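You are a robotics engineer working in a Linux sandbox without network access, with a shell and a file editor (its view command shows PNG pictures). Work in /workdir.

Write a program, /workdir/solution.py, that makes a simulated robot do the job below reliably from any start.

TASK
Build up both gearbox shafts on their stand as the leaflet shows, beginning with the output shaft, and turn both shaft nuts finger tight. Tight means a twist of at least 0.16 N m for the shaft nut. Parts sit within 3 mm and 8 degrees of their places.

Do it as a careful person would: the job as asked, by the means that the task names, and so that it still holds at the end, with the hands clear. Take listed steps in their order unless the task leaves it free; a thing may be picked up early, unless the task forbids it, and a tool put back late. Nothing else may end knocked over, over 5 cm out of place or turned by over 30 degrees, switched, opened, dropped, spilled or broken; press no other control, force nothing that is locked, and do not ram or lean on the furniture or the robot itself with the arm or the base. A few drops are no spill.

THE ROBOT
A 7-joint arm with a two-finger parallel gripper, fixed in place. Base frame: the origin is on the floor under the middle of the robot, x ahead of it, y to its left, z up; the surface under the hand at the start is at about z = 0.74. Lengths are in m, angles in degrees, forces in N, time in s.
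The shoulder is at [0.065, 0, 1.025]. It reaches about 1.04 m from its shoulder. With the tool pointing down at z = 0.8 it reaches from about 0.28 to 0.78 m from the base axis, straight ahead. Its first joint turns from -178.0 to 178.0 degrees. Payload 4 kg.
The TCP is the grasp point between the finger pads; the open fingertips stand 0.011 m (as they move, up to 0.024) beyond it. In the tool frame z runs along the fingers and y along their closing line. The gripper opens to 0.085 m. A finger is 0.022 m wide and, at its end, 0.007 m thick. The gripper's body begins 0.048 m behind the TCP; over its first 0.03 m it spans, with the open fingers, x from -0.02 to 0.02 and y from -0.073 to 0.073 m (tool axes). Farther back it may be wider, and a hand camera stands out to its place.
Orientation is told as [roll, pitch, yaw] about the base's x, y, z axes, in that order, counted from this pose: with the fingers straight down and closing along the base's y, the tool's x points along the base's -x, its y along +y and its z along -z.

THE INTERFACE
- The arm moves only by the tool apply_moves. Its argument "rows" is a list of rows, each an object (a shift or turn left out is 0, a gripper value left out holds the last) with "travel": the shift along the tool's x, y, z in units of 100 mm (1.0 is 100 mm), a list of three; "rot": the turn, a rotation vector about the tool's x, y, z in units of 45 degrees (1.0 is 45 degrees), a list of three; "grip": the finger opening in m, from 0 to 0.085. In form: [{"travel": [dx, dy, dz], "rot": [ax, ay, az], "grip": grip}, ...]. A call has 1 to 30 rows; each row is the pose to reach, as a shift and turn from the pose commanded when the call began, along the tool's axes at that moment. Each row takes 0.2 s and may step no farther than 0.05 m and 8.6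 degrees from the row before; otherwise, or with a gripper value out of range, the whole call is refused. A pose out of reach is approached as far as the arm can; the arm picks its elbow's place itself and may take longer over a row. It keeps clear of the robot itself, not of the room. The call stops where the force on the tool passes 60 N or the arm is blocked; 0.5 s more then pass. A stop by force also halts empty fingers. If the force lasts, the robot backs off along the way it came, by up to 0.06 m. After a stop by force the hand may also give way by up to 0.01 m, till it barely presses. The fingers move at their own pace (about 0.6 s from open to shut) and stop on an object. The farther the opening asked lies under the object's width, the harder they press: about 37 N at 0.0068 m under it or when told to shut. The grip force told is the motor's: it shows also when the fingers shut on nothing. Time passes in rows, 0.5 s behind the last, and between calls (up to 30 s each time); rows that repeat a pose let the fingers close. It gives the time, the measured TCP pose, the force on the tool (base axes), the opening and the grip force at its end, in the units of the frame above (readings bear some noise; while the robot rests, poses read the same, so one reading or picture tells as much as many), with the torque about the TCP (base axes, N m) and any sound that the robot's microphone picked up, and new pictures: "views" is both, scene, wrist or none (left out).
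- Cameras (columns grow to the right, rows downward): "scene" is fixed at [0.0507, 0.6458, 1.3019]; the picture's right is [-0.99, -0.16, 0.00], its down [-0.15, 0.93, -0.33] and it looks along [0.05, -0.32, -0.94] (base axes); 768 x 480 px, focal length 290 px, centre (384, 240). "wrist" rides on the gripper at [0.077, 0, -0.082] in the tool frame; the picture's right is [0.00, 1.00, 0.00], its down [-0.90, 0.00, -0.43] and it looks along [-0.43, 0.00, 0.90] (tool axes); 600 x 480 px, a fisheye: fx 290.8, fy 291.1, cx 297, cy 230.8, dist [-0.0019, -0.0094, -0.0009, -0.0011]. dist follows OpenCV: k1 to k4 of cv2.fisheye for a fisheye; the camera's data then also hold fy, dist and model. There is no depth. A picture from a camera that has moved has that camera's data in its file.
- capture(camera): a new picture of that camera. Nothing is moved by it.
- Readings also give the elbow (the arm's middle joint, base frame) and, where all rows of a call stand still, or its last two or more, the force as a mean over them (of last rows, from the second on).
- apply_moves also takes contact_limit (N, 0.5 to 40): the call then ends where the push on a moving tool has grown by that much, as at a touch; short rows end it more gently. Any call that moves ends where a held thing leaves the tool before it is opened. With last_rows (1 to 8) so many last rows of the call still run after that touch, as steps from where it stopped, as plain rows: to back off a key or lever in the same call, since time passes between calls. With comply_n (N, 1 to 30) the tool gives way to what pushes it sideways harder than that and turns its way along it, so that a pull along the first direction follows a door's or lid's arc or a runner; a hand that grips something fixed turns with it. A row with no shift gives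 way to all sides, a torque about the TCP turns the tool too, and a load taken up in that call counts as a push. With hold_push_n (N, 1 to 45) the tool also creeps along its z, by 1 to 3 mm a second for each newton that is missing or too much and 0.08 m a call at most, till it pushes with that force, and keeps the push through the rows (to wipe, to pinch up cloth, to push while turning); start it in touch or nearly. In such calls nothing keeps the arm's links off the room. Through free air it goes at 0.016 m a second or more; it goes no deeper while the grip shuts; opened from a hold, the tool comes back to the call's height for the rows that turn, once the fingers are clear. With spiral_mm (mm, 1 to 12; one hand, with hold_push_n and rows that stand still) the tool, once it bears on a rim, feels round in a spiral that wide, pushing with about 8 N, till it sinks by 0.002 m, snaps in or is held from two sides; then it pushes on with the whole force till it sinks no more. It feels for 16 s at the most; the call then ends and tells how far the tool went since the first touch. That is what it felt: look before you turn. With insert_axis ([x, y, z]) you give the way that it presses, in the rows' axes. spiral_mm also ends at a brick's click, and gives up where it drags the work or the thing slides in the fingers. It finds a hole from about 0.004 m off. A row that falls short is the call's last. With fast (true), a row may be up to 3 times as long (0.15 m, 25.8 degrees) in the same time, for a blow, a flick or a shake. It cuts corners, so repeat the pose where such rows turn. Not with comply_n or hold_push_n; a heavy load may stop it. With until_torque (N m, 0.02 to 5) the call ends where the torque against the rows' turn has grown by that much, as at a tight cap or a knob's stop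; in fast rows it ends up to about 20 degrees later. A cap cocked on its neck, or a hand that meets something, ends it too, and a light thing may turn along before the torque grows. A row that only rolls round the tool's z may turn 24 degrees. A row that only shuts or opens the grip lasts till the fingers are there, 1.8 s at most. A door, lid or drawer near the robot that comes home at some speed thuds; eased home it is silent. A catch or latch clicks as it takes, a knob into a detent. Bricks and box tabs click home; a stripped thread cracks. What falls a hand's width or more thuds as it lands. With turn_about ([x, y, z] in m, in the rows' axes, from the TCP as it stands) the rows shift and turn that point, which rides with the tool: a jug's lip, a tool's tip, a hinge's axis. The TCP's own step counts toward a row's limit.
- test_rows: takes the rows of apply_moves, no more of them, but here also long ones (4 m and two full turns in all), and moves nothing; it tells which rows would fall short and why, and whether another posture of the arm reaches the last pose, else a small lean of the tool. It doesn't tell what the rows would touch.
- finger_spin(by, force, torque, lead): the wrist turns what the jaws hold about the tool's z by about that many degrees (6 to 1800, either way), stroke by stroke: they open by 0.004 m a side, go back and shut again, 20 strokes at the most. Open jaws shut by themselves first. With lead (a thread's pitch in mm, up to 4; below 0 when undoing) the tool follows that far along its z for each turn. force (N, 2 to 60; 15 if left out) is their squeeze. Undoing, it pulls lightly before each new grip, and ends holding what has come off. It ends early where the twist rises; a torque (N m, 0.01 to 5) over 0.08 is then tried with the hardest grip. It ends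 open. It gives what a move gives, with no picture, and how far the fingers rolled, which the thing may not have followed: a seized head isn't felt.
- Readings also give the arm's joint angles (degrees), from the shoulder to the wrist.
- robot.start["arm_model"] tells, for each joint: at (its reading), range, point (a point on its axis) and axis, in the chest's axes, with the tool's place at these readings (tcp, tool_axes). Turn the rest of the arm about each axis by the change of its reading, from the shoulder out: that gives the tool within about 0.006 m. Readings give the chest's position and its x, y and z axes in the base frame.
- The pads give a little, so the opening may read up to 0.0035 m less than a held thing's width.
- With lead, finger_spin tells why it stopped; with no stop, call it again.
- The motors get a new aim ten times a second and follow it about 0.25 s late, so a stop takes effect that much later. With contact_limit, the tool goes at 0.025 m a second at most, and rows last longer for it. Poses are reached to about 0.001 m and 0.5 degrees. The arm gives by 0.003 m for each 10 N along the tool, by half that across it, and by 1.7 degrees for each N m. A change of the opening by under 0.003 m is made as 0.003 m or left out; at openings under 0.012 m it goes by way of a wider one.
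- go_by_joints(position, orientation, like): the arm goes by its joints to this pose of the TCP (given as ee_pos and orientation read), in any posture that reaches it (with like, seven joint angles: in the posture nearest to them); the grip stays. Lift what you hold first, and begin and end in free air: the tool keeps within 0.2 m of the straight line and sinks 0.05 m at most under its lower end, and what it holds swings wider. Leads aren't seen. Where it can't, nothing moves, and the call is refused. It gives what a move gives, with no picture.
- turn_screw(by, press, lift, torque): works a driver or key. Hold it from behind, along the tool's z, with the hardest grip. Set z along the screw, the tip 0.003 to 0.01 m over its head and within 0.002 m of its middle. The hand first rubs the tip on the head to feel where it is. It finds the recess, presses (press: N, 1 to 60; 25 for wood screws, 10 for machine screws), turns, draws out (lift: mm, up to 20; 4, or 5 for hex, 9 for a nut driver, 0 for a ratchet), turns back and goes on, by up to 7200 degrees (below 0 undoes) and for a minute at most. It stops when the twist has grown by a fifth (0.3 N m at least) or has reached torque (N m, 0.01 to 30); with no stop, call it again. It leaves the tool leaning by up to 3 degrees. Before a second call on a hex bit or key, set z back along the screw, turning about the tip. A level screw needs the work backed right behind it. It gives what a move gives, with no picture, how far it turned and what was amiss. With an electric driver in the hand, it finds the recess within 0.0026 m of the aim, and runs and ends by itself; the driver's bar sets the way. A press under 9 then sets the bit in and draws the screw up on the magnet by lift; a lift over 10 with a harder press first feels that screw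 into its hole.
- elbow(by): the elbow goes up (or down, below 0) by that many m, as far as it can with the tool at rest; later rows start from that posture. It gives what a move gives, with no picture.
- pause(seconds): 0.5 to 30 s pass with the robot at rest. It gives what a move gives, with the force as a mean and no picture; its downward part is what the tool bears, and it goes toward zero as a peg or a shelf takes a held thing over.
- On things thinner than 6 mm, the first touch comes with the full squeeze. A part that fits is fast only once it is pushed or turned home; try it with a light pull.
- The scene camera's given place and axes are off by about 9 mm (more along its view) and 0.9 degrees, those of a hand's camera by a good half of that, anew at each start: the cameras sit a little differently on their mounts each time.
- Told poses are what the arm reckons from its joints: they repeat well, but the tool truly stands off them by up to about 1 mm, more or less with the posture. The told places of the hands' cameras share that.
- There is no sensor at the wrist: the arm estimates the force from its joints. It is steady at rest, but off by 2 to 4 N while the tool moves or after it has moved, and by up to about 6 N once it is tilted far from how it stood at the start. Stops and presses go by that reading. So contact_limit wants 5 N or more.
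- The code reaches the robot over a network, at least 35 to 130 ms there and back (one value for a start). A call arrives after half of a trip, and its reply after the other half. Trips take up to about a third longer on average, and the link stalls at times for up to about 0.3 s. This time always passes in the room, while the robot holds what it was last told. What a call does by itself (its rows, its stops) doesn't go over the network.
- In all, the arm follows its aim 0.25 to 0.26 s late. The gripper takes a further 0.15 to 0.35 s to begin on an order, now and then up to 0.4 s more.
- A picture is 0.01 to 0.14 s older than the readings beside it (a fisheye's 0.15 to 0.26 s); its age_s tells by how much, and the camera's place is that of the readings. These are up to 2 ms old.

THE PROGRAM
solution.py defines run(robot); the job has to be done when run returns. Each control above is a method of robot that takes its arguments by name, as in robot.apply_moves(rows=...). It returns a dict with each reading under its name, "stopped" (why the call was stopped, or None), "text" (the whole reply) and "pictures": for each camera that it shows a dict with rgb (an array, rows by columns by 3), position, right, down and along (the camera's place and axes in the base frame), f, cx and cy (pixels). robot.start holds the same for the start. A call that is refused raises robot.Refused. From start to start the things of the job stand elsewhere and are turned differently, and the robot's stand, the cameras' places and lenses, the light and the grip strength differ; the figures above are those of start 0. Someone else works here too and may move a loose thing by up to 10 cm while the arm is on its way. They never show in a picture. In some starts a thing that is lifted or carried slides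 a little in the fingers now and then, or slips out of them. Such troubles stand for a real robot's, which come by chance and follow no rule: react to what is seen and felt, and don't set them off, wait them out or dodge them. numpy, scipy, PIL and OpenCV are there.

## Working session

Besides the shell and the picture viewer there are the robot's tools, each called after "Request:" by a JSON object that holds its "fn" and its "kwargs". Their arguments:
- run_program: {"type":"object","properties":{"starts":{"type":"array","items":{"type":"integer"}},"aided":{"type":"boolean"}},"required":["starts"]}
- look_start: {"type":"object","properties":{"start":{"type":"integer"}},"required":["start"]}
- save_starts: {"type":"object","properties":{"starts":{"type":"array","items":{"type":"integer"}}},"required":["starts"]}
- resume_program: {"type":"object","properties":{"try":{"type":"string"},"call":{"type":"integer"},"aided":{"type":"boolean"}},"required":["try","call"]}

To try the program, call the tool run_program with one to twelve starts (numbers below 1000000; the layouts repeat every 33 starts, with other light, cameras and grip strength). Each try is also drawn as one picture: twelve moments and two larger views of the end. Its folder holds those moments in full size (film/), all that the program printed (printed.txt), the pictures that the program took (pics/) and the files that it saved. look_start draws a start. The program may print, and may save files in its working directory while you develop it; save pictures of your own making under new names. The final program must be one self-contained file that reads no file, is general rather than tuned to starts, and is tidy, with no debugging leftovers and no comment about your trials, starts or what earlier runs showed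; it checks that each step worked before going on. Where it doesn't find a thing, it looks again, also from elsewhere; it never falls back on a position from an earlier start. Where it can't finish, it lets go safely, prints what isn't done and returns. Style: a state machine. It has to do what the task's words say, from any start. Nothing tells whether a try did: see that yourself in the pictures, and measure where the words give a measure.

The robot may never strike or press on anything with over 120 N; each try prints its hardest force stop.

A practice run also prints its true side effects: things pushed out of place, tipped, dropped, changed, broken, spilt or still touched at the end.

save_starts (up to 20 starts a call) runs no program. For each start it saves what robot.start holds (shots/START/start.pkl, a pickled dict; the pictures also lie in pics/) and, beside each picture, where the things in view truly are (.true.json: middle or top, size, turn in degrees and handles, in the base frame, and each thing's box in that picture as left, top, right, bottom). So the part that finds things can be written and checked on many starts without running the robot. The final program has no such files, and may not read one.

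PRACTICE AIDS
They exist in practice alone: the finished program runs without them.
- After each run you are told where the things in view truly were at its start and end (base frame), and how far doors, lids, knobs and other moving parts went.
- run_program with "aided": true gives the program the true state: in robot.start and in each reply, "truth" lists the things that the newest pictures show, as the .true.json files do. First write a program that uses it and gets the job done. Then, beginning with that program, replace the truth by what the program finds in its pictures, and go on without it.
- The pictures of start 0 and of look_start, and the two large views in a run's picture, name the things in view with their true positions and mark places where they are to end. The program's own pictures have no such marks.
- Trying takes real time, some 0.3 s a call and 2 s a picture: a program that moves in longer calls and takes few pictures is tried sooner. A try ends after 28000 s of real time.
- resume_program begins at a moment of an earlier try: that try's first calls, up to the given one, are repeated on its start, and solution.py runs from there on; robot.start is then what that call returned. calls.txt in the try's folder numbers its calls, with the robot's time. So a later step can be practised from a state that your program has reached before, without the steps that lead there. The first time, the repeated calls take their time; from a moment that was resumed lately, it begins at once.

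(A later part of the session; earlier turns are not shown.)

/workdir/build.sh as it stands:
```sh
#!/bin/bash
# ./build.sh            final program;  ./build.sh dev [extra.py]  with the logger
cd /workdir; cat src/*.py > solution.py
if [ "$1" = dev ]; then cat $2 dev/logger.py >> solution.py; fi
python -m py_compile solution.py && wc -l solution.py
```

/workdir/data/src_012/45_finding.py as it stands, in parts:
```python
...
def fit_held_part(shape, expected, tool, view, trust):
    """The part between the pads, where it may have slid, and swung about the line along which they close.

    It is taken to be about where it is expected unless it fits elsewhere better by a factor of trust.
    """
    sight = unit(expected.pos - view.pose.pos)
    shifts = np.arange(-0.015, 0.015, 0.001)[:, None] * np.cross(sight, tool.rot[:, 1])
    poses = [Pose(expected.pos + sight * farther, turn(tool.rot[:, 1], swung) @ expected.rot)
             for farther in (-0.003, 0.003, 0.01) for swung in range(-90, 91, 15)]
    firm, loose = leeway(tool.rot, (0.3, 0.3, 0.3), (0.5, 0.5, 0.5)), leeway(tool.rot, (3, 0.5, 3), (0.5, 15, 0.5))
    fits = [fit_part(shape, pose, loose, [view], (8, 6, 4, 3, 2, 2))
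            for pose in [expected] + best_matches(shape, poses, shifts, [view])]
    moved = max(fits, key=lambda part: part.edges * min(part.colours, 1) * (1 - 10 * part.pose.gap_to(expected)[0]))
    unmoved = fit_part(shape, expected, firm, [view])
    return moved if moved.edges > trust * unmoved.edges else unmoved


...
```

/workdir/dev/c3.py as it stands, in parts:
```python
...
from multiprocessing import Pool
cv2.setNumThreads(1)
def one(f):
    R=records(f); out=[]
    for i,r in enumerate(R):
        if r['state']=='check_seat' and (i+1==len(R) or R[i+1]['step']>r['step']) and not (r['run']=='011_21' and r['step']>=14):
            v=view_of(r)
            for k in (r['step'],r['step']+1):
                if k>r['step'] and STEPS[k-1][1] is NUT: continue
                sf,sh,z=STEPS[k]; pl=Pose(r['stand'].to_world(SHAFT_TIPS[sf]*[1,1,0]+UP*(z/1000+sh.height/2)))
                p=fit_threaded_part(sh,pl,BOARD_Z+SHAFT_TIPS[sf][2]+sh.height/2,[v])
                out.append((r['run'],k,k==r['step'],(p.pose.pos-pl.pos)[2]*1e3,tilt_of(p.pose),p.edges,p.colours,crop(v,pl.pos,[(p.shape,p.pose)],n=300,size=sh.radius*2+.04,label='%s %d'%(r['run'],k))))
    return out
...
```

View /workdir/pics/m.png

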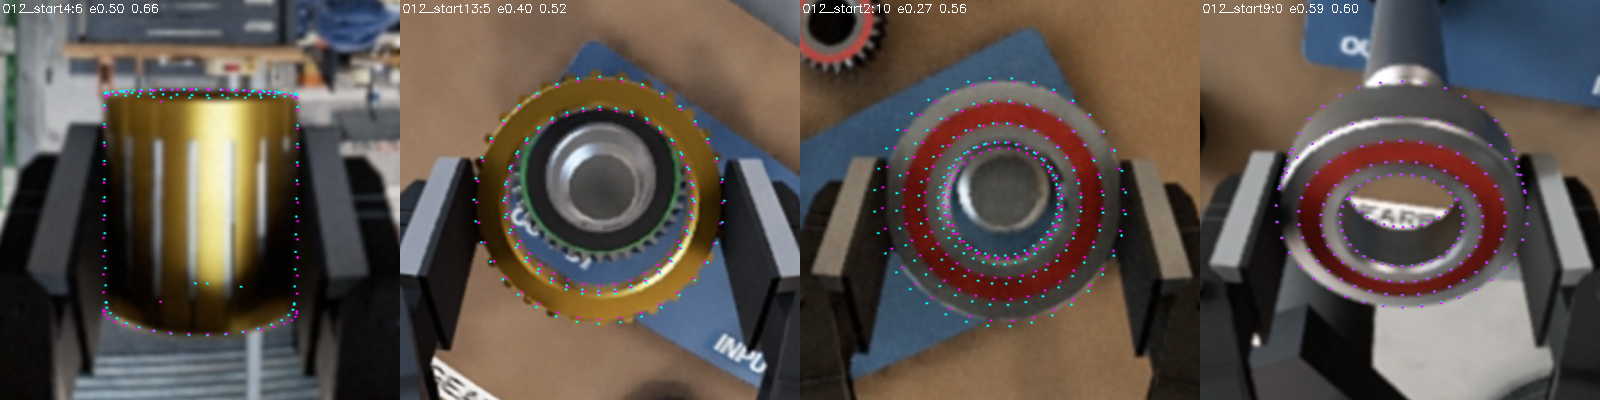

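```bash
cd /workdir && sed -i 's/key=lambda part: part.edges \* min(part.colours, 1) \* (1 - 10 \* part.pose.gap_to(expected)\[0\]))/key=lambda part: plainness(part) - 5 * part.pose.gap_to(expected)[0])/' src/45_finding.py && sed -i 's/p=fit_threaded_part(\(.*\),\[v\])/p=find_threaded_part(\1,[v],False)/; s/^cv2.setNumThreads(1)/cv2.setNumThreads(1); PLAIN=-9/' dev/c3.py && sed -i "s/if r\['state'\]=='check_seat' and/if r['state'] in('check_seat','tighten') and/" dev/c3.py && python dev/c3.py '012*'; ./build.sh dev dev/drop.py
```

```text
 0 brg    dz  -0.4.. 0.7 tilt<0.4 e 0.56..0.62 c  0.87..2.07 | absent dz   0.0..  0.0 e<0.00 c<0.00
 1 bush   dz  -1.2.. 1.1 tilt<1.5 e 0.51..0.63 c  1.28..1.93 | absent dz  -2.2.. -0.9 e<0.36 c<-1.72
 2 green  dz  -0.3.. 0.8 tilt<0.6 e 0.45..0.55 c  1.00..1.53 | absent dz   0.4..123.0 e<0.18 c<198197.99
 3 baulk  dz  -0.6.. 1.6 tilt<0.8 e 0.51..0.60 c  1.78..2.14 | absent dz  -0.1..  4.8 e<0.31 c<-1.69
 4 hub    dz  -0.2.. 0.8 tilt<0.4 e 0.58..0.69 c  1.37..2.19 | absent dz  -2.1.. 78.1 e<0.24 c<-0.13
 5 baulk  dz  -1.0.. 0.5 tilt<0.7 e 0.49..0.62 c  1.63..2.31 | absent dz  -0.8.. 68.1 e<0.35 c<-1.77
 6 bush   dz  -0.2.. 0.8 tilt<0.9 e 0.45..0.61 c  1.69..2.80 | absent dz  12.6.. 52.1 e<0.42 c<-1.53
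 7 orange dz  -0.8.. 0.4 tilt<0.9 e 0.59..0.65 c  1.28..1.95 | absent dz  -0.6.. 24.4 e<0.17 c<-1.49
 8 brg    dz  -0.1.. 0.7 tilt<0.4 e 0.54..0.60 c  0.43..1.41 | absent dz  -1.3.. 27.6 e<0.17 c<0.19
 9 nut    dz  -0.6.. 1.6 tilt<0.6 e 0.49..0.62 c  2.41..2.83 | absent dz  -2.6..  1.0 e<0.34 c<-2.35
10 brg    dz  -0.5.. 0.8 tilt<0.6 e 0.56..0.63 c  0.70..2.05 | absent dz   0.0..  0.0 e<0.00 c<0.00
11 yellow dz  -0.2.. 0.8 tilt<0.4 e 0.56..0.64 c  1.36..1.87 | absent dz   6.4.. 96.0 e<0.16 c<1.00
12 spacer dz   0.2.. 1.6 tilt<0.6 e 0.52..0.67 c  2.04..2.67 | absent dz  -1.9.. 54.3 e<0.33 c<0.61
13 red    dz  -0.2.. 0.7 tilt<0.4 e 0.61..0.68 c  1.58..2.63 | absent dz  47.6.. 81.0 e<0.16 c<1.36
14 spacer dz   0.2.. 1.5 tilt<0.4 e 0.45..0.64 c -0.09..0.57 | absent dz  -3.1.. -1.2 e<0.34 c<0.60
15 blue   dz  -0.1.. 0.6 tilt<0.5 e 0.58..0.65 c  1.05..2.49 | absent dz  13.7.. 40.1 e<0.11 c<-0.05
16 brg    dz  -0.2.. 0.6 tilt<0.3 e 0.55..0.63 c  1.31..2.72 | absent dz  -1.3.. 15.7 e<0.17 c<-0.22
17 nut    dz  -0.2.. 1.2 tilt<0.6 e 0.49..0.63 c  2.02..2.97 | absent dz  -2.5..  1.3 e<0.35 c<-1.91
1460 solution.py
```

Request:
{"fn": "run_program", "kwargs": {"starts": [14,15,16,17,18,19,20,21,22,23], "aided": true}}

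```text
start 14: the program ran to its end; ended at 1902 s after 1058 calls; force stops 0; side effects: shafts hub was dropped, not set down; shafts small was dropped, not set down; shafts bearing3 was dropped, not set down; shafts spacer0 was dropped, not set down; shafts nut0 was dropped, not set down; shafts bearing1 was dropped, not set down; picture: runs/013_start14/film.png
truly, at the start (base frame, m): ball bearing middle [0.301, 0.254, 0.759], turned 29.0 degrees; needle bush middle [0.116, 0.466, 0.77], turned -138.0 degrees; green ringed gear middle [0.378, 0.545, 0.77], turned -15.0 degrees; baulk ring middle [0.064, 0.513, 0.756], turned 128.0 degrees; synchro hub middle [0.194, 0.597, 0.764], turned -173.0 degrees; baulk ring middle [0.196, 0.346, 0.756], turned -63.0 degrees; needle bush middle [0.565, 0.396, 0.77], turned 166.0 degrees; orange ringed gear middle [0.266, 0.728, 0.764], turned -57.0 degrees; ball bearing middle [0.385, 0.275, 0.759], turned 130.0 degrees; ball bearing middle [0.354, 0.159, 0.755], turned 116.0 degrees; yellow ringed pinion middle [0.687, -0.029, 0.761], turned -17.0 degrees; spacer sleeve middle [0.633, 0.073, 0.76], turned 176.0 degrees; red ringed pinion middle [0.541, -0.006, 0.761], turned 123.0 degrees; spacer sleeve middle [0.599, 0.186, 0.76], turned -41.0 degrees; blue ringed pinion middle [0.797, 0.133, 0.761], turned -23.0 degrees; ball bearing middle [0.459, 0.057, 0.756], turned -161.0 degrees
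truly, at the end (base frame, m): ball bearing middle [0.425, 0.379, 0.893], turned 15.0 degrees; green ringed gear middle [0.424, 0.379, 0.807], turned -85.0 degrees; orange ringed gear middle [0.425, 0.379, 0.867], turned -120.0 degrees; ball bearing middle [0.52, 0.282, 0.781], turned -162.0 degrees; yellow ringed pinion middle [0.52, 0.282, 0.798], turned 0.0 degrees; red ringed pinion middle [0.52, 0.282, 0.832], turned 165.0 degrees; blue ringed pinion middle [0.52, 0.282, 0.866], turned -6.0 degrees; ball bearing middle [0.52, 0.282, 0.882], turned 165.0 degrees; shaft nut middle [0.425, 0.379, 0.908], turned -27.0 degrees; shaft nut middle [0.52, 0.282, 0.898], turned 49.0 degrees; shaft stand middle [0.472, 0.33, 0.832], turned -46.0 degrees; brown kit board middle [0.451, 0.309, 0.746], turned -46.0 degrees
Both shafts are built up and their nuts are tight.

start 15: the program ran to its end; ended at 1151 s after 711 calls; force stops 0; side effects: shafts ring0 was dropped, not set down; shafts first was dropped, not set down; shafts hub was dropped, not set down; shafts bearing1 was dropped, not set down; shafts bush0 was dropped, not set down; shafts bush1 was dropped, not set down; picture: runs/013_start15/film.png
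truly, at the start (base frame, m): ball bearing middle [0.102, 0.518, 0.759], turned -103.0 degrees; needle bush middle [0.047, 0.456, 0.758], turned -155.0 degrees; green ringed gear middle [0.302, 0.409, 0.77], turned 134.0 degrees; baulk ring middle [0.182, 0.446, 0.756], turned 70.0 degrees; synchro hub middle [0.256, 0.287, 0.764], turned -64.0 degrees; baulk ring middle [0.158, 0.605, 0.754], turned 20.0 degrees; needle bush middle [0.417, 0.539, 0.77], turned -37.0 degrees; orange ringed gear middle [0.229, 0.676, 0.764], turned 28.0 degrees; ball bearing middle [0.131, 0.372, 0.757], turned -147.0 degrees; ball bearing middle [0.283, 0.183, 0.756], turned -141.0 degrees; yellow ringed pinion middle [0.414, 0.051, 0.761], turned 82.0 degrees; spacer sleeve middle [0.794, 0.107, 0.754], turned -111.0 degrees; red ringed pinion middle [0.515, 0.1, 0.761], turned 159.0 degrees; spacer sleeve middle [0.712, 0.207, 0.754], turned 163.0 degrees; blue ringed pinion middle [0.658, 0.258, 0.759], turned -142.0 degrees; ball bearing middle [0.487, 0.442, 0.759], turned -135.0 degrees
truly, at the end (base frame, m): ball bearing middle [0.102, 0.518, 0.759], turned -103.0 degrees; green ringed gear middle [0.41, 0.345, 0.807], turned 116.0 degrees; synchro hub middle [0.41, 0.345, 0.837], turned -18.0 degrees; orange ringed gear middle [0.411, 0.345, 0.872], turned 60.0 degrees; ball bearing middle [-0.113, 0.191, 0.053], turned -151.0 degrees; yellow ringed pinion middle [0.414, 0.051, 0.761], turned 82.0 degrees; spacer sleeve middle [0.795, 0.107, 0.754], turned -112.0 degrees; red ringed pinion middle [0.515, 0.1, 0.761], turned 159.0 degrees; spacer sleeve middle [0.712, 0.207, 0.754], turned 163.0 degrees; blue ringed pinion middle [0.658, 0.259, 0.759], turned -142.0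 degrees; ball bearing middle [0.41, 0.345, 0.897], turned 151.0 degrees; shaft nut middle [0.576, -0.153, 0.755], turned 69.0 degrees; shaft nut middle [0.709, -0.006, 0.759], turned -7.0 degrees; shaft stand middle [0.454, 0.293, 0.832], turned -50.0 degrees; brown kit board middle [0.43, 0.274, 0.746], turned -50.0 degrees; gearbox shaft set leaflet middle [0.753, 0.451, 0.873], turned -54.0 degrees
Stopped at the ball bearing: could not pick it up.
Not done: ball bearing (output shaft), shaft nut (output shaft), ball bearing (input shaft), yellow ringed pinion (input shaft), spacer sleeve (input shaft), red ringed pinion (input shaft), spacer sleeve (input shaft), blue ringed pinion (input shaft), ball bearing (input shaft), shaft nut (input shaft)

start 16: the program ran to its end; ended at 584 s after 303 calls; force stops 0; side effects: none; picture: runs/013_start16/film.png
truly, at the start (base frame, m): ball bearing middle [0.429, 0.149, 0.759], turned 7.0 degrees; needle bush middle [0.259, 0.673, 0.77], turned -1.0 degrees; green ringed gear middle [0.292, 0.375, 0.77], turned -7.0 degrees; baulk ring middle [0.102, 0.546, 0.756], turned -79.0 degrees; synchro hub middle [0.291, 0.53, 0.764], turned -48.0 degrees; baulk ring middle [0.213, 0.579, 0.756], turned 89.0 degrees; needle bush middle [0.39, 0.613, 0.77], turned -136.0 degrees; orange ringed gear middle [0.369, 0.709, 0.764], turned -5.0 degrees; ball bearing middle [0.349, 0.466, 0.759], turned -48.0 degrees; ball bearing middle [0.373, 0.287, 0.759], turned 170.0 degrees; yellow ringed pinion middle [0.735, -0.035, 0.756], turned -111.0 degrees; spacer sleeve middle [0.686, 0.084, 0.76], turned -5.0 degrees; red ringed pinion middle [0.823, 0.092, 0.761], turned 118.0 degrees; spacer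 sleeve middle [0.804, 0.209, 0.756], turned 172.0 degrees; blue ringed pinion middle [0.723, 0.258, 0.761], turned 76.0 degrees; ball bearing middle [0.62, 0.379, 0.759], turned 28.0 degrees
truly, at the end (base frame, m): ball bearing middle [0.429, 0.149, 0.759], turned 7.0 degrees; needle bush middle [0.259, 0.673, 0.77], turned -1.0 degrees; green ringed gear middle [0.292, 0.375, 0.77], turned -7.0 degrees; baulk ring middle [0.102, 0.546, 0.756], turned -79.0 degrees; synchro hub middle [0.291, 0.53, 0.764], turned -48.0 degrees; baulk ring middle [0.213, 0.579, 0.756], turned 89.0 degrees; needle bush middle [0.445, 0.39, 0.807], turned 132.0 degrees; orange ringed gear middle [0.369, 0.709, 0.764], turned -5.0 degrees; ball bearing middle [0.445, 0.389, 0.781], turned -64.0 degrees; ball bearing middle [0.373, 0.287, 0.759], turned 170.0 degrees; yellow ringed pinion middle [0.735, -0.035, 0.756], turned -111.0 degrees; spacer sleeve middle [0.686, 0.084, 0.76], turned -5.0 degrees; red ringed pinion middle [0.823, 0.092, 0.761], turned 118.0 degrees; spacer sleeve middle [0.804, 0.21, 0.756], turned 172.0 degrees; blue ringed pinion middle [0.723, 0.258, 0.761], turned 76.0 degrees; ball bearing middle [0.62, 0.379, 0.759], turned 28.0 degrees
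Stopped at the needle bush: could not pick it up.
Not done: needle bush (output shaft), green ringed gear (output shaft), baulk ring (output shaft), synchro hub (output shaft), baulk ring (output shaft), needle bush (output shaft), orange ringed gear (output shaft), ball bearing (output shaft), shaft nut (output shaft), ball bearing (input shaft), yellow ringed pinion (input shaft), spacer sleeve (input shaft), red ringed pinion (input shaft), spacer sleeve (input shaft), blue ringed pinion (input shaft), ball bearing (input shaft), shaft nut (input shaft)

start 17: the program ran to its end; ended at 1480 s after 802 calls; force stops 0; side effects: shafts bearing0 was dropped, not set down; shafts nut1 was dropped, not set down; shafts ring1 was dropped, not set down; shafts bearing3 was dropped, not set down; shafts bush1 was dropped, not set down; shafts small was dropped, not set down; picture: runs/013_start17/film.png
truly, at the start (base frame, m): ball bearing middle [0.25, 0.483, 0.759], turned 172.0 degrees; needle bush middle [0.504, 0.578, 0.77], turned -51.0 degrees; green ringed gear middle [0.276, 0.666, 0.77], turned -149.0 degrees; baulk ring middle [0.123, 0.674, 0.756], turned 73.0 degrees; synchro hub middle [0.323, 0.577, 0.764], turned -46.0 degrees; baulk ring middle [0.16, 0.548, 0.756], turned -96.0 degrees; needle bush middle [0.386, 0.806, 0.755], turned 129.0 degrees; orange ringed gear middle [0.223, 0.815, 0.765], turned -58.0 degrees; ball bearing middle [0.288, 0.353, 0.757], turned 174.0 degrees; ball bearing middle [0.566, 0.225, 0.759], turned -97.0 degrees; yellow ringed pinion middle [0.442, 0.163, 0.756], turned 54.0 degrees; spacer sleeve middle [0.403, 0.253, 0.76], turned -15.0 degrees; red ringed pinion middle [0.562,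 0.502, 0.761], turned 49.0 degrees; spacer sleeve middle [0.471, 0.284, 0.76], turned -146.0 degrees; blue ringed pinion middle [0.637, 0.171, 0.761], turned 143.0 degrees; ball bearing middle [0.606, 0.352, 0.759], turned 106.0 degrees
truly, at the end (base frame, m): green ringed gear middle [0.421, 0.502, 0.807], turned 162.0 degrees; synchro hub middle [0.421, 0.501, 0.837], turned -59.0 degrees; orange ringed gear middle [0.422, 0.501, 0.867], turned -89.0 degrees; ball bearing middle [0.421, 0.501, 0.893], turned 172.0 degrees; ball bearing middle [0.566, 0.225, 0.759], turned -97.0 degrees; spacer sleeve middle [0.403, 0.253, 0.76], turned -15.0 degrees; red ringed pinion middle [0.562, 0.502, 0.761], turned 49.0 degrees; spacer sleeve middle [0.471, 0.284, 0.76], turned -146.0 degrees; blue ringed pinion middle [0.637, 0.171, 0.761], turned 143.0 degrees; ball bearing middle [0.51, 0.399, 0.781], turned 112.0 degrees; shaft nut middle [0.421, 0.501, 0.908], turned -89.0 degrees; shaft nut middle [0.506, 0.451, 0.771], turned 48.0 degrees; shaft stand middle [0.466, 0.45, 0.832], turned -49.0 degrees; brown kit board middle [0.443, 0.43, 0.746], turned -49.0 degrees
Stopped at the yellow ringed pinion: could not find it.
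Not done: yellow ringed pinion (input shaft), spacer sleeve (input shaft), red ringed pinion (input shaft), spacer sleeve (input shaft), blue ringed pinion (input shaft), ball bearing (input shaft), shaft nut (input shaft)

start 18: the program ran to its end; ended at 1297 s after 742 calls; force stops 0; side effects: shafts second was dropped, not set down; shafts nut1 was dropped, not set down; shafts bush0 was dropped, not set down; shafts hub was dropped, not set down; shafts ring0 was dropped, not set down; shafts bearing3 was dropped, not set down; picture: runs/013_start18/film.png
truly, at the start (base frame, m): ball bearing middle [0.075, 0.695, 0.758], turned 142.0 degrees; needle bush middle [-0.107, 0.549, 0.756], turned -119.0 degrees; green ringed gear middle [0.219, 0.359, 0.77], turned 67.0 degrees; baulk ring middle [-0.012, 0.501, 0.756], turned -164.0 degrees; synchro hub middle [0.197, 0.531, 0.764], turned -121.0 degrees; baulk ring middle [0.019, 0.611, 0.756], turned -93.0 degrees; needle bush middle [0.26, 0.711, 0.755], turned -39.0 degrees; orange ringed gear middle [0.119, 0.767, 0.764], turned 129.0 degrees; ball bearing middle [0.465, 0.478, 0.759], turned 67.0 degrees; ball bearing middle [0.409, 0.126, 0.759], turned -129.0 degrees; yellow ringed pinion middle [0.613, 0.005, 0.756], turned 150.0 degrees; spacer sleeve middle [0.573, 0.275, 0.76], turned 108.0 degrees; red ringed pinion middle [0.544, 0.398, 0.761], turned -115.0 degrees; spacer sleeve middle [0.664, 0.309, 0.76], turned -179.0 degrees; blue ringed pinion middle [0.61, 0.177, 0.761], turned -89.0 degrees; ball bearing middle [0.335, 0.239, 0.759], turned 133.0 degrees
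truly, at the end (base frame, m): ball bearing middle [0.075, 0.696, 0.758], turned 142.0 degrees; green ringed gear middle [0.327, 0.441, 0.807], turned 65.0 degrees; synchro hub middle [0.326, 0.441, 0.837], turned -137.0 degrees; orange ringed gear middle [0.326, 0.441, 0.867], turned 85.0 degrees; ball bearing middle [0.429, 0.351, 0.781], turned -104.0 degrees; yellow ringed pinion middle [0.575, 0.315, 0.775], turned 24.0 degrees; spacer sleeve middle [0.573, 0.275, 0.76], turned 108.0 degrees; red ringed pinion middle [0.544, 0.398, 0.761], turned -115.0 degrees; spacer sleeve middle [0.664, 0.309, 0.76], turned -179.0 degrees; blue ringed pinion middle [0.61, 0.177, 0.761], turned -89.0 degrees; ball bearing middle [0.326, 0.441, 0.893], turned 159.0 degrees; shaft nut middle [0.773, 0.18, 0.747], turned 149.0 degrees; shaft nut middle [0.326, 0.441, 0.908], turned 138.0 degrees; shaft stand middle [0.378, 0.396, 0.832], turned -41.0 degrees; brown kit board middle [0.358, 0.373, 0.746], turned -41.0 degrees; gearbox shaft set leaflet middle [0.565, 0.616, 0.873], turned -40.0 degrees
Stopped at the yellow ringed pinion: could not find it.
Not done: yellow ringed pinion (input shaft), spacer sleeve (input shaft), red ringed pinion (input shaft), spacer sleeve (input shaft), blue ringed pinion (input shaft), ball bearing (input shaft), shaft nut (input shaft)

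start 19: the program ran to its end; ended at 2121 s after 1180 calls; force stops 0; side effects: shafts ring0 was dropped, not set down; shafts bush0 was dropped, not set down; shafts spacer0 was dropped, not set down; shafts hub was dropped, not set down; shafts bearing2 was dropped, not set down; shafts large was dropped, not set down; picture: runs/013_start19/film.png
truly, at the start (base frame, m): ball bearing middle [0.444, 0.294, 0.759], turned -5.0 degrees; needle bush middle [0.623, 0.44, 0.77], turned 107.0 degrees; green ringed gear middle [0.733, 0.047, 0.77], turned 178.0 degrees; baulk ring middle [0.538, 0.322, 0.756], turned -5.0 degrees; synchro hub middle [0.483, 0.144, 0.764], turned 76.0 degrees; baulk ring middle [0.551, 0.428, 0.756], turned -65.0 degrees; needle bush middle [0.763, 0.431, 0.755], turned 89.0 degrees; orange ringed gear middle [0.66, 0.541, 0.765], turned -108.0 degrees; ball bearing middle [0.745, 0.206, 0.756], turned 99.0 degrees; ball bearing middle [0.453, 0.022, 0.759], turned -112.0 degrees; yellow ringed pinion middle [0.46, -0.319, 0.761], turned 100.0 degrees; spacer sleeve middle [0.774, -0.304, 0.754], turned 157.0 degrees; red ringed pinion middle [0.612, -0.126, 0.761], turned 114.0 degrees; spacer sleeve middle [0.684, -0.325, 0.755], turned -14.0 degrees; blue ringed pinion middle [0.514, -0.074, 0.761], turned 6.0 degrees; ball bearing middle [0.569, -0.232, 0.759], turned 8.0 degrees
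truly, at the end (base frame, m): ball bearing middle [0.606, 0.171, 0.893], turned -90.0 degrees; green ringed gear middle [0.605, 0.17, 0.807], turned -170.0 degrees; baulk ring middle [0.606, 0.171, 0.824], turned -20.0 degrees; synchro hub middle [0.606, 0.171, 0.837], turned 99.0 degrees; baulk ring middle [0.606, 0.172, 0.85], turned -86.0 degrees; orange ringed gear middle [0.606, 0.172, 0.867], turned -130.0 degrees; ball bearing middle [0.606, 0.171, 0.781], turned -30.0 degrees; ball bearing middle [0.614, 0.036, 0.781], turned -100.0 degrees; yellow ringed pinion middle [0.614, 0.035, 0.798], turned -15.0 degrees; spacer sleeve middle [0.614, 0.036, 0.849], turned -165.0 degrees; red ringed pinion middle [0.614, 0.035, 0.832], turned 140.0 degrees; spacer sleeve middle [0.614, 0.036, 0.815], turned 47.0 degrees; blue ringed pinion middle [0.613, 0.035, 0.866], turned 49.0 degrees; ball bearing middle [0.614, 0.036, 0.882], turned 7.0 degrees; shaft nut middle [0.624, 0.084, 0.771], turned 164.0 degrees; shaft nut middle [0.606, 0.171, 0.908], turned -131.0 degrees
Stopped at the shaft nut: could not find a way to take it.
Not done: shaft nut (input shaft)

start 20: the program ran to its end; ended at 1038 s after 634 calls; force stops 0; side effects: shafts bearing1 on the floor; shafts hub was dropped, not set down; shafts second was dropped, not set down; shafts ring0 was dropped, not set down; shafts ring1 was dropped, not set down; shafts bearing1 was dropped, not set down; picture: runs/013_start20/film.png
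truly, at the start (base frame, m): ball bearing middle [0.561, 0.465, 0.759], turned -116.0 degrees; needle bush middle [0.212, 0.464, 0.77], turned 43.0 degrees; green ringed gear middle [0.284, 0.319, 0.77], turned 165.0 degrees; baulk ring middle [0.124, 0.481, 0.756], turned -70.0 degrees; synchro hub middle [0.388, 0.56, 0.764], turned 29.0 degrees; baulk ring middle [0.061, 0.572, 0.755], turned -3.0 degrees; needle bush middle [0.397, 0.703, 0.755], turned 135.0 degrees; orange ringed gear middle [0.268, 0.771, 0.764], turned 80.0 degrees; ball bearing middle [0.41, 0.285, 0.759], turned 108.0 degrees; ball bearing middle [0.833, 0.178, 0.759], turned -49.0 degrees; yellow ringed pinion middle [0.604, 0.014, 0.761], turned 100.0 degrees; spacer sleeve middle [0.644, -0.059, 0.754], turned 62.0 degrees; red ringed pinion middle [0.507, 0.12, 0.761], turned -180.0 degrees; spacer sleeve middle [0.757, 0.22, 0.76], turned -125.0 degrees; blue ringed pinion middle [0.646, 0.159, 0.761], turned -46.0 degrees; ball bearing middle [0.595, 0.25, 0.759], turned -84.0 degrees
truly, at the end (base frame, m): green ringed gear middle [0.424, 0.429, 0.807], turned 160.0 degrees; synchro hub middle [0.424, 0.428, 0.837], turned -4.0 degrees; orange ringed gear middle [0.424, 0.429, 0.872], turned -36.0 degrees; ball bearing middle [0.833, 0.178, 0.759], turned -49.0 degrees; yellow ringed pinion middle [0.604, 0.014, 0.761], turned 100.0 degrees; spacer sleeve middle [0.644, -0.059, 0.754], turned 61.0 degrees; red ringed pinion middle [0.507, 0.12, 0.761], turned -180.0 degrees; spacer sleeve middle [0.757, 0.22, 0.76], turned -125.0 degrees; blue ringed pinion middle [0.646, 0.159, 0.761], turned -46.0 degrees; ball bearing middle [0.425, 0.428, 0.898], turned -31.0 degrees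; shaft nut middle [0.713, 0.048, 0.759], turned 52.0 degrees; shaft nut middle [0.733, 0.151, 0.759], turned -67.0 degrees; shaft stand middle [0.472, 0.38, 0.832], turned -46.0 degrees; brown kit board middle [0.45, 0.359, 0.746], turned -46.0 degrees
Stopped at the ball bearing: could not pick it up.
Not done: ball bearing (output shaft), shaft nut (output shaft), ball bearing (input shaft), yellow ringed pinion (input shaft), spacer sleeve (input shaft), red ringed pinion (input shaft), spacer sleeve (input shaft), blue ringed pinion (input shaft), ball bearing (input shaft), shaft nut (input shaft)

start 21: the program ran to its end; ended at 641 s after 298 calls; force stops 0; side effects: shafts bush0 on the floor; picture: runs/013_start21/film.png
truly, at the start (base frame, m): ball bearing middle [0.32, 0.242, 0.758], turned 133.0 degrees; needle bush middle [0.263, 0.336, 0.77], turned 26.0 degrees; green ringed gear middle [0.168, 0.834, 0.764], turned 120.0 degrees; baulk ring middle [0.221, 0.564, 0.756], turned -134.0 degrees; synchro hub middle [-0.005, 0.527, 0.759], turned -129.0 degrees; baulk ring middle [0.19, 0.445, 0.756], turned 132.0 degrees; needle bush middle [0.045, 0.676, 0.77], turned 10.0 degrees; orange ringed gear middle [0.247, 0.72, 0.77], turned 67.0 degrees; ball bearing middle [0.481, 0.554, 0.755], turned -11.0 degrees; ball bearing middle [0.641, 0.387, 0.759], turned -87.0 degrees; yellow ringed pinion middle [0.782, 0.266, 0.759], turned 49.0 degrees; spacer sleeve middle [0.477, 0.223, 0.76], turned 27.0 degrees; red ringed pinion middle [0.553, 0.48, 0.758], turned -63.0 degrees; spacer sleeve middle [0.742, 0.308, 0.756], turned -62.0 degrees; blue ringed pinion middle [0.418, 0.273, 0.761], turned -142.0 degrees;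 ball bearing middle [0.528, 0.037, 0.755], turned 132.0 degrees
truly, at the end (base frame, m): ball bearing middle [0.319, 0.241, 0.758], turned 132.0 degrees; needle bush middle [-0.572, 0.144, 0.016], turned -134.0 degrees; green ringed gear middle [0.167, 0.834, 0.764], turned 119.0 degrees; baulk ring middle [0.221, 0.563, 0.756], turned -134.0 degrees; synchro hub middle [-0.006, 0.526, 0.758], turned -130.0 degrees; baulk ring middle [0.19, 0.445, 0.756], turned 132.0 degrees; needle bush middle [0.625, 0.25, 0.77], turned -44.0 degrees; orange ringed gear middle [0.248, 0.72, 0.77], turned 67.0 degrees; ball bearing middle [0.332, 0.48, 0.781], turned 12.0 degrees; ball bearing middle [0.641, 0.387, 0.759], turned -87.0 degrees; yellow ringed pinion middle [0.783, 0.267, 0.759], turned 49.0 degrees; spacer sleeve middle [0.477, 0.223, 0.76], turned 27.0 degrees; red ringed pinion middle [0.553, 0.48, 0.758], turned -63.0 degrees; spacer sleeve middle [0.742, 0.309, 0.755], turned -62.0 degrees; blue ringed pinion middle [0.418, 0.272, 0.761], turned -142.0 degrees; ball bearing middle [0.528, 0.036, 0.755], turned 131.0 degrees
Stopped at the needle bush: could not get it on its shaft.
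Not done: needle bush (output shaft), green ringed gear (output shaft), baulk ring (output shaft), synchro hub (output shaft), baulk ring (output shaft), needle bush (output shaft), orange ringed gear (output shaft), ball bearing (output shaft), shaft nut (output shaft), ball bearing (input shaft), yellow ringed pinion (input shaft), spacer sleeve (input shaft), red ringed pinion (input shaft), spacer sleeve (input shaft), blue ringed pinion (input shaft), ball bearing (input shaft), shaft nut (input shaft)

start 22: the program ran to its end; ended at 1976 s after 1087 calls; force stops 0; side effects: shafts bearing3 was dropped, not set down; shafts nut1 was dropped, not set down; shafts ring1 was dropped, not set down; shafts middle was dropped, not set down; shafts bearing0 was dropped, not set down; shafts small was dropped, not set down; picture: runs/013_start22/film.png
truly, at the start (base frame, m): ball bearing middle [0.581, 0.445, 0.755], turned -102.0 degrees; needle bush middle [0.284, 0.273, 0.77], turned -159.0 degrees; green ringed gear middle [0.274, 0.38, 0.77], turned 135.0 degrees; baulk ring middle [0.1, 0.556, 0.756], turned -44.0 degrees; synchro hub middle [0.35, 0.488, 0.764], turned 32.0 degrees; baulk ring middle [0.178, 0.614, 0.756], turned 48.0 degrees; needle bush middle [0.387, 0.569, 0.77], turned 17.0 degrees; orange ringed gear middle [0.291, 0.742, 0.764], turned 77.0 degrees; ball bearing middle [0.145, 0.447, 0.759], turned 161.0 degrees; ball bearing middle [0.336, 0.23, 0.759], turned 144.0 degrees; yellow ringed pinion middle [0.434, 0.157, 0.761], turned 156.0 degrees; spacer sleeve middle [0.605, 0.034, 0.76], turned -61.0 degrees; red ringed pinion middle [0.8, 0.156, 0.761], turned 36.0 degrees; spacer sleeve middle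 [0.643, 0.363, 0.756], turned -167.0 degrees; blue ringed pinion middle [0.642, 0.115, 0.761], turned -48.0 degrees; ball bearing middle [0.76, 0.059, 0.759], turned 79.0 degrees
truly, at the end (base frame, m): ball bearing middle [0.431, 0.393, 0.893], turned -172.0 degrees; green ringed gear middle [0.431, 0.393, 0.807], turned 126.0 degrees; synchro hub middle [0.431, 0.393, 0.837], turned 24.0 degrees; baulk ring middle [0.431, 0.393, 0.824], turned 28.0 degrees; orange ringed gear middle [0.431, 0.393, 0.867], turned 52.0 degrees; ball bearing middle [0.522, 0.292, 0.882], turned 109.0 degrees; yellow ringed pinion middle [0.522, 0.292, 0.798], turned 168.0 degrees; red ringed pinion middle [0.522, 0.292, 0.832], turned 89.0 degrees; blue ringed pinion middle [0.522, 0.292, 0.866], turned -27.0 degrees; ball bearing middle [0.522, 0.292, 0.781], turned 86.0 degrees; shaft nut middle [0.431, 0.393, 0.908], turned -85.0 degrees; shaft nut middle [0.522, 0.292, 0.898], turned -80.0 degrees; shaft stand middle [0.477, 0.342, 0.832], turned -48.0 degrees; brown kit board middle [0.454, 0.322, 0.746], turned -48.0 degrees; gearbox shaft set leaflet middle [0.666, 0.603, 0.873], turned -46.0 degrees
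Both shafts are built up and their nuts are tight.

start 23: the program ran to its end; ended at 512 s after 263 calls; force stops 0; side effects: none; picture: runs/013_start23/film.png
truly, at the start (base frame, m): ball bearing middle [0.514, 0.076, 0.759], turned -158.0 degrees; needle bush middle [0.499, 0.338, 0.755], turned 0.0 degrees; green ringed gear middle [0.631, 0.066, 0.77], turned -94.0 degrees; baulk ring middle [0.451, 0.25, 0.756], turned -94.0 degrees; synchro hub middle [0.53, 0.153, 0.764], turned 175.0 degrees; baulk ring middle [0.546, 0.244, 0.756], turned -94.0 degrees; needle bush middle [0.736, 0.135, 0.755], turned -98.0 degrees; orange ringed gear middle [0.681, 0.309, 0.764], turned -107.0 degrees; ball bearing middle [0.431, 0.161, 0.759], turned 154.0 degrees; ball bearing middle [0.424, -0.33, 0.759], turned -173.0 degrees; yellow ringed pinion middle [0.451, -0.461, 0.761], turned -125.0 degrees; spacer sleeve middle [0.532, -0.518, 0.76], turned -96.0 degrees; red ringed pinion middle [0.672, -0.116, 0.761], turned 4.0 degrees; spacer sleeve middle [0.424, -0.112, 0.76], turned 52.0 degrees; blue ringed pinion middle [0.659, -0.213, 0.761], turned 77.0 degrees; ball bearing middle [0.591, -0.537, 0.759], turned -9.0 degrees
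truly, at the end (base frame, m): ball bearing middle [0.553, -0.05, 0.781], turned -165.0 degrees; needle bush middle [0.552, -0.049, 0.807], turned -140.0 degrees; green ringed gear middle [0.631, 0.066, 0.77], turned -94.0 degrees; baulk ring middle [0.451, 0.25, 0.756], turned -94.0 degrees; synchro hub middle [0.53, 0.153, 0.764], turned 175.0 degrees; baulk ring middle [0.546, 0.244, 0.756], turned -94.0 degrees; needle bush middle [0.714, -0.019, 0.756], turned 176.0 degrees; orange ringed gear middle [0.681, 0.309, 0.764], turned -107.0 degrees; ball bearing middle [0.431, 0.16, 0.759], turned 154.0 degrees; ball bearing middle [0.424, -0.33, 0.759], turned -173.0 degrees; yellow ringed pinion middle [0.451, -0.461, 0.761], turned -125.0 degrees; spacer sleeve middle [0.532, -0.518, 0.76], turned -96.0 degrees; red ringed pinion middle [0.672, -0.116, 0.761], turned 4.0 degrees; spacer sleeve middle [0.424, -0.112, 0.76], turned 52.0 degrees; blue ringed pinion middle [0.659, -0.213, 0.761], turned 77.0 degrees; ball bearing middle [0.591, -0.538, 0.759], turned -9.0 degrees
Stopped at the needle bush: could not pick it up.
Not done: needle bush (output shaft), green ringed gear (output shaft), baulk ring (output shaft), synchro hub (output shaft), baulk ring (output shaft), needle bush (output shaft), orange ringed gear (output shaft), ball bearing (output shaft), shaft nut (output shaft), ball bearing (input shaft), yellow ringed pinion (input shaft), spacer sleeve (input shaft), red ringed pinion (input shaft), spacer sleeve (input shaft), blue ringed pinion (input shaft), ball bearing (input shaft), shaft nut (input shaft)
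```

```bash
cd /workdir; N=13 python dev/sum.py 013 | cut -c1-170
```

```text
== 013_start14 t 1898 j3 75 drops 18 surveys 18 touches 5 cpu 181.
 4 check_seat synchr t504 off [ 0. -0. 64.4] tilt 0 c2.20 e0.49 true [-0.1 0.7 68.4] 172 -> pick
 4 aim synchr t514 moved 2.5 8 fit [ 0.3 0.3 -2.5] c1.73 e0.62 true [ 0.6 -0.4 -3. ] tilt 172 -> carry
 7 pick orange t754 dw 1.0 -> carry
 7 check_seat orange t777 off [ 0. 0.4 21.3] tilt 3 c1.61 e0.64 true [-0.1 0.7 21.6] 3 -> pick
17 inspect shaft t1743 [0.6524 0.1357 0.7657] tilt 93 s4.0 c2.78 e0.39 skew 75 lean 20 roll 89 grip 14.0 -> pick
17 aim shaft t1757 moved 3.7 4 fit [-2.3 -0.1 3. ] c1.27 e0.51 -> thread
== 013_start15 t 1149 j3 72 drops 9 surveys 9 touches 7 cpu 139.
 4 pick synchr t443 dw 18.4 -> inspect
 4 inspect synchr t448 -> inspect
 * inspect go_by_joints t 532.6 z 1.0808 F [1.0, -0.7, -3.8] w 0.0851 
 7 aim orange t828 moved 0.4 0 fit [-0.3 0.1 -0.2] c1.15 e0.36 -> thread
 7 check_seat orange t839 off [-0.1 0. 3.1] tilt 0 c1.42 e0.42 -> pick
 7 aim orange t848 moved 2.0 0 fit [-0.3 0.2 -2. ] c1.23 e0.39 -> thread
 7 check_seat orange t862 off [-0.2 0.1 3.8] tilt 0 c1.49 e0.41 -> pick
 7 aim orange t871 moved 1.2 0 fit [ 0.9 -0. 0.7] c1.72 e0.39 -> thread
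 7 check_seat orange t882 off [-0. -0.1 3. ] tilt 1 c1.43 e0.42 -> pick
 7 aim orange t892 moved 1.7 0 fit [-0. 0.5 -1.6] c1.53 e0.38 -> thread
 7 check_seat orange t902 off [ 0. -0.2 3.1] tilt 1 c1.62 e0.43 -> pick
 7 aim orange t912 moved 2.7 2 fit [ 2.1 -0. -1.7] c1.17 e0.40 -> thread
 7 check_seat orange t926 off [ 0. -0.1 3.2] tilt 1 c1.44 e0.42 -> pick
== 013_start16 t 580 j3 66 drops 5 surveys 3 touches 6 cpu 69.1
 1 check_seat needle t243 UNSEEN true [-24. 82.9 -37. ] 0 off [ 3.7 -1.8 1.9] tilt 11 c-2.99 e0.59 true [-24. 82.9 -37. ] 0 -> pick
 1 pick needle t259 dw -6.6 -> carry
 1 check_seat needle t272 UNSEEN true [-24. 82.9 -37. ] 0 off [2.5 1.6 9.1] tilt 7 c-2.57 e0.55 true [-24. 82.9 -37. ] 0 -> pick
 * thread  hold_push_n,spiral_mm,insert_axis t 384.1 z 0.9467 F [-0.1, 2.2, 6.9] w 0.0308 {'the tool went since the first touch': [0.0001, -0.0006, -0.0001]} 
 1 thread needle t385 -> carry
 * thread  hold_push_n,spiral_mm,insert_axis t 409.4 z 0.9466 F [0.7, -0.4, 6.9] w 0.0308 {'the tool went since the first touch': [0.0008, -0.0014, 0.0]} 
 1 thread needle t410 -> set_down
 1 set_down needle t419 -> inspect
 * thread  hold_push_n,spiral_mm,insert_axis t 457.6 z 0.9246 F [-0.2, -0.5, 2.3] w 0.0304 row 5: it sank and bears again, or is held from t {'the tool went since the fir
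 1 check_seat needle t467 UNSEEN true [-9. -1.1 0. ] 0 off [-2.6 -2.2 17.3] tilt 6 c-0.10 e0.53 true [-9. -1.1 0. ] 0 -> pick
 1 aim needle t481 moved 10.7 17 fit [-10.7 0.3 0.4] c0.52 e0.40 true [-14.8 -0. 11.4] tilt 11 -> carry
 1 aim needle t484 moved 13.2 6 fit [-5.4 0.2 12. ] c0.60 e0.56 true [-3.7 -0.4 10.7] tilt 7 -> carry
 * thread  hold_push_n,spiral_mm,insert_axis t 499.9 z 0.9439 F [1.4, -0.4, 0.0] w 0.0304 row 5: it sank and bears again, or is held from t {'the tool went since the firs
== 013_start17 t 1471 j3 58 drops 12 surveys 18 touches 0 cpu 187.
 2 survey green t328 missing 1 -> choose
 6 survey needle t683 missing 1 -> choose
 6 aim needle t753 moved 2.7 0 fit [-1.1 0.1 2.5] c1.77 e0.55 true [0.2 0.4 0.8] tilt 1 -> thread
11 survey yellow t1311 missing 1 -> choose
11 survey yellow t1343 missing 1 -> choose
11 survey yellow t1372 missing 1 -> choose
11 survey yellow t1408 missing 1 -> choose
11 survey yellow t1436 missing 1 -> choose
11 survey yellow t1471 missing 1 -> choose
== 013_start18 t 1290 j3 75 drops 12 surveys 16 touches 0 cpu 162.
 0 survey ball b t97 missing 1 -> choose
 1 check_seat needle t176 UNSEEN true [ 2.7 2.1 105. ] 170 off [ 1.1 2.3 104.5] tilt 9 c1.40 e0.59 true [ 2.7 2.1 105. ] 170 -> pick
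 7 pick orange t693 dw 1.0 -> carry
11 survey yellow t1135 missing 1 -> choose
11 survey yellow t1166 missing 2 -> choose
11 survey yellow t1194 missing 1 -> choose
11 survey yellow t1229 missing 1 -> choose
11 survey yellow t1256 missing 1 -> choose
11 survey yellow t1290 missing 1 -> choose
== 013_start19 t 2110 j3 72 drops 17 surveys 19 touches 4 cpu 339.
 0 find_stand ball b t44 missing 18 -> find_stand
 0 find_stand ball b t86 missing 18 -> find_stand
 4 check_seat synchr t611 off [ 0.1 -0.4 64.4] tilt 1 c2.24 e0.41 true [ 2.9 0.1 68.4] 11 -> pick
 4 aim synchr t620 moved 4.6 9 fit [ 1. 0.3 -4.5] c1.55 e0.67 true [ 2.2 -0.8 -5.2] tilt 9 -> carry
 6 survey needle t764 missing 1 -> choose
 6 survey needle t800 missing 1 -> choose
 6 survey needle t829 missing 1 -> choose
 6 carry needle t896 -> set_down
 6 set_down needle t906 -> inspect
 9 pick shaft t1127 dw 4.4 -> carry
12 inspect spacer t1472 -> survey
16 check_seat ball b t1877 UNSEEN true [0.9 1.9 8.5] 12 off [0. 2.7 7.2] tilt 10 c1.49 e0.62 true [0.9 1.9 8.5] 12 -> pick
17 inspect shaft t1913 -> choose
== 013_start20 t 1036 j3 59 drops 10 surveys 10 touches 3 cpu 142.
 2 aim green t307 moved 3.9 0 fit [1.5 0.4 3.6] c1.73 e0.52 true [0.7 0.1 4.4] tilt 2 -> thread
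 7 aim orange t767 moved 0.6 0 fit [0.5 0.3 0.2] c1.48 e0.32 true [ 0.7 -0.4 -1.7] tilt 180 -> thread
 7 check_seat orange t781 off [-0.1 0.1 2.5] tilt 0 c1.67 e0.37 true [-0.8 -0.3 4.6] 180 -> next_step
 8 survey ball b t840 missing 1 -> choose
 8 survey ball b t899 missing 1 -> choose
 8 check_seat ball b t942 off [-0.1 -0.1 4.6] tilt 0 c1.41 e0.57 true [-0.8 -0.3 5. ] 1 -> pick
 8 check_seat ball b t961 off [ 0.2 -0.3 4.5] tilt 1 c1.36 e0.57 true [ 0.2 -0.3 5. ] 1 -> pick
 8 check_seat ball b t979 off [-0. -0.1 4.5] tilt 0 c1.48 e0.58 true [-0.8 -0.3 5. ] 1 -> pick
 8 check_seat ball b t997 off [-0. -0.1 4.7] tilt 0 c1.32 e0.57 true [-0.8 -0.3 5. ] 1 -> pick
 8 check_seat ball b t1015 off [ 0.1 -0.3 4.7] tilt 1 c1.39 e0.57 true [-0.8 -0.3 5. ] 1 -> pick
 8 check_seat ball b t1036 off [ 0.2 -0.4 4.6] tilt 1 c1.42 e0.56 true [ 0.2 -0.3 5. ] 1 -> pick
== 013_start21 t 638 j3 55 drops 4 surveys 2 touches 8 cpu 60.1
 1 check_seat needle t181 UNSEEN true [-298.6 190.5 -37. ] 0 off [ 5.1 -0.9 9.2] tilt 7 c-2.59 e0.57 true [-298.6 190.5 -37. ] 0 -> pick
 1 pick needle t195 dw -6.5 -> carry
 1 check_seat needle t209 UNSEEN true [-298.6 190.5 -37. ] 0 off [3. 1.9 6.7] tilt 8 c-2.56 e0.56 true [-298.6 190.5 -37. ] 0 -> pick
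 1 pick needle t220 dw -6.5 -> carry
 1 survey needle t262 missing 1 -> choose
 * thread  hold_push_n,spiral_mm,insert_axis t 316.4 z 0.9455 F [-2.6, 2.2, 7.2] w 0.0308 {'the tool went since the first touch': [0.0031, 0.0023, -0.0006]} 
 1 thread needle t317 -> carry
 1 aim needle t319 moved 0.9 7 fit [-0.2 0.2 -0.9] c2.47 e0.72 true [ 0.1 -0.1 -1.4] tilt 7 -> carry
 * thread  hold_push_n,spiral_mm,insert_axis t 344.1 z 0.946 F [0.9, 2.9, 7.8] w 0.0308 {'the tool went since the first touch': [0.0009, -0.0017, -0.0001]} 
 1 thread needle t345 -> set_down
 1 set_down needle t355 -> inspect
 * thread  hold_push_n,spiral_mm,insert_axis t 401.7 z 0.9462 F [0.2, -1.1, 7.8] w 0.0308 {'the tool went since the first touch': [-0.0007, -0.0005, -0.0003]} 
 1 thread needle t403 -> carry
== 013_start22 t 1974 j3 61 drops 18 surveys 20 touches 4 cpu 210.
 0 inspect ball b t61 -> survey
 9 pick shaft t961 dw 4.4 -> carry
17 inspect shaft t1764 -> survey
== 013_start23 t 509 j3 65 drops 4 surveys 2 touches 5 cpu 64.0
 1 check_seat needle t177 UNSEEN true [158.5 35.8 -51. ] 90 off [ 2.4 -3.4 -1.4] tilt 11 c-2.97 e0.59 true [158.5 35.8 -51. ] 90 -> pick
 1 pick needle t191 dw -6.7 -> carry
 1 check_seat needle t204 UNSEEN true [158.5 35.8 -51. ] 90 off [3.8 1.7 4.6] tilt 10 c-2.86 e0.55 true [158.5 35.8 -51. ] 90 -> pick
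 1 inspect needle t284 -> choose
 * thread  hold_push_n,spiral_mm,insert_axis t 336.5 z 0.8541 F [1.8, -4.7, 2.4] w 0.0304 {'the tool went since the first touch': [-0.0045, 0.0065, -0.0838]} 
 1 check_seat needle t347 UNSEEN true [-2.5 5.8 0. ] 180 off [ 0.1 0.2 21.5] tilt 0 c0.47 e0.48 true [-2.5 5.8 0. ] 180 -> pick
 1 aim needle t362 moved 18.6 9 fit [-12.8 -0.3 13.5] c1.05 e0.48 true [-13.3 -0.8 17.8] tilt 175 -> carry
 1 aim needle t365 moved 6.1 13 fit [-0.1 0.1 6.1] c0.39 e0.55 true [-0.4 -1.2 5. ] tilt 172 -> carry
 1 check_seat needle t384 UNSEEN true [-2.5 4.8 0. ] 180 off [0.5 4.3 0.8] tilt 9 c0.16 e0.49 true [-2.5 4.8 0. ] 180 -> pick
 1 check_seat needle t414 UNSEEN true [ -1.5 1.8 105. ] 168 off [ 3.9 5.1 114.1] tilt 16 c2.13 e0.47 true [ -1.5 1.8 105. ] 168 -> pick
 1 aim needle t429 moved 2.7 0 fit [ 1.8 -0.2 2.1] c1.39 e0.42 true [-4.9 -0.3 8.4] tilt 170 -> thread
 * thread  hold_push_n,spiral_mm,insert_axis t 450.7 z 0.9557 F [-1.4, 0.2, 7.6] w 0.0304 {'the tool went since the first touch': [0.0005, 0.0017, -0.0017]} 
 1 thread needle t451 -> set_down
```

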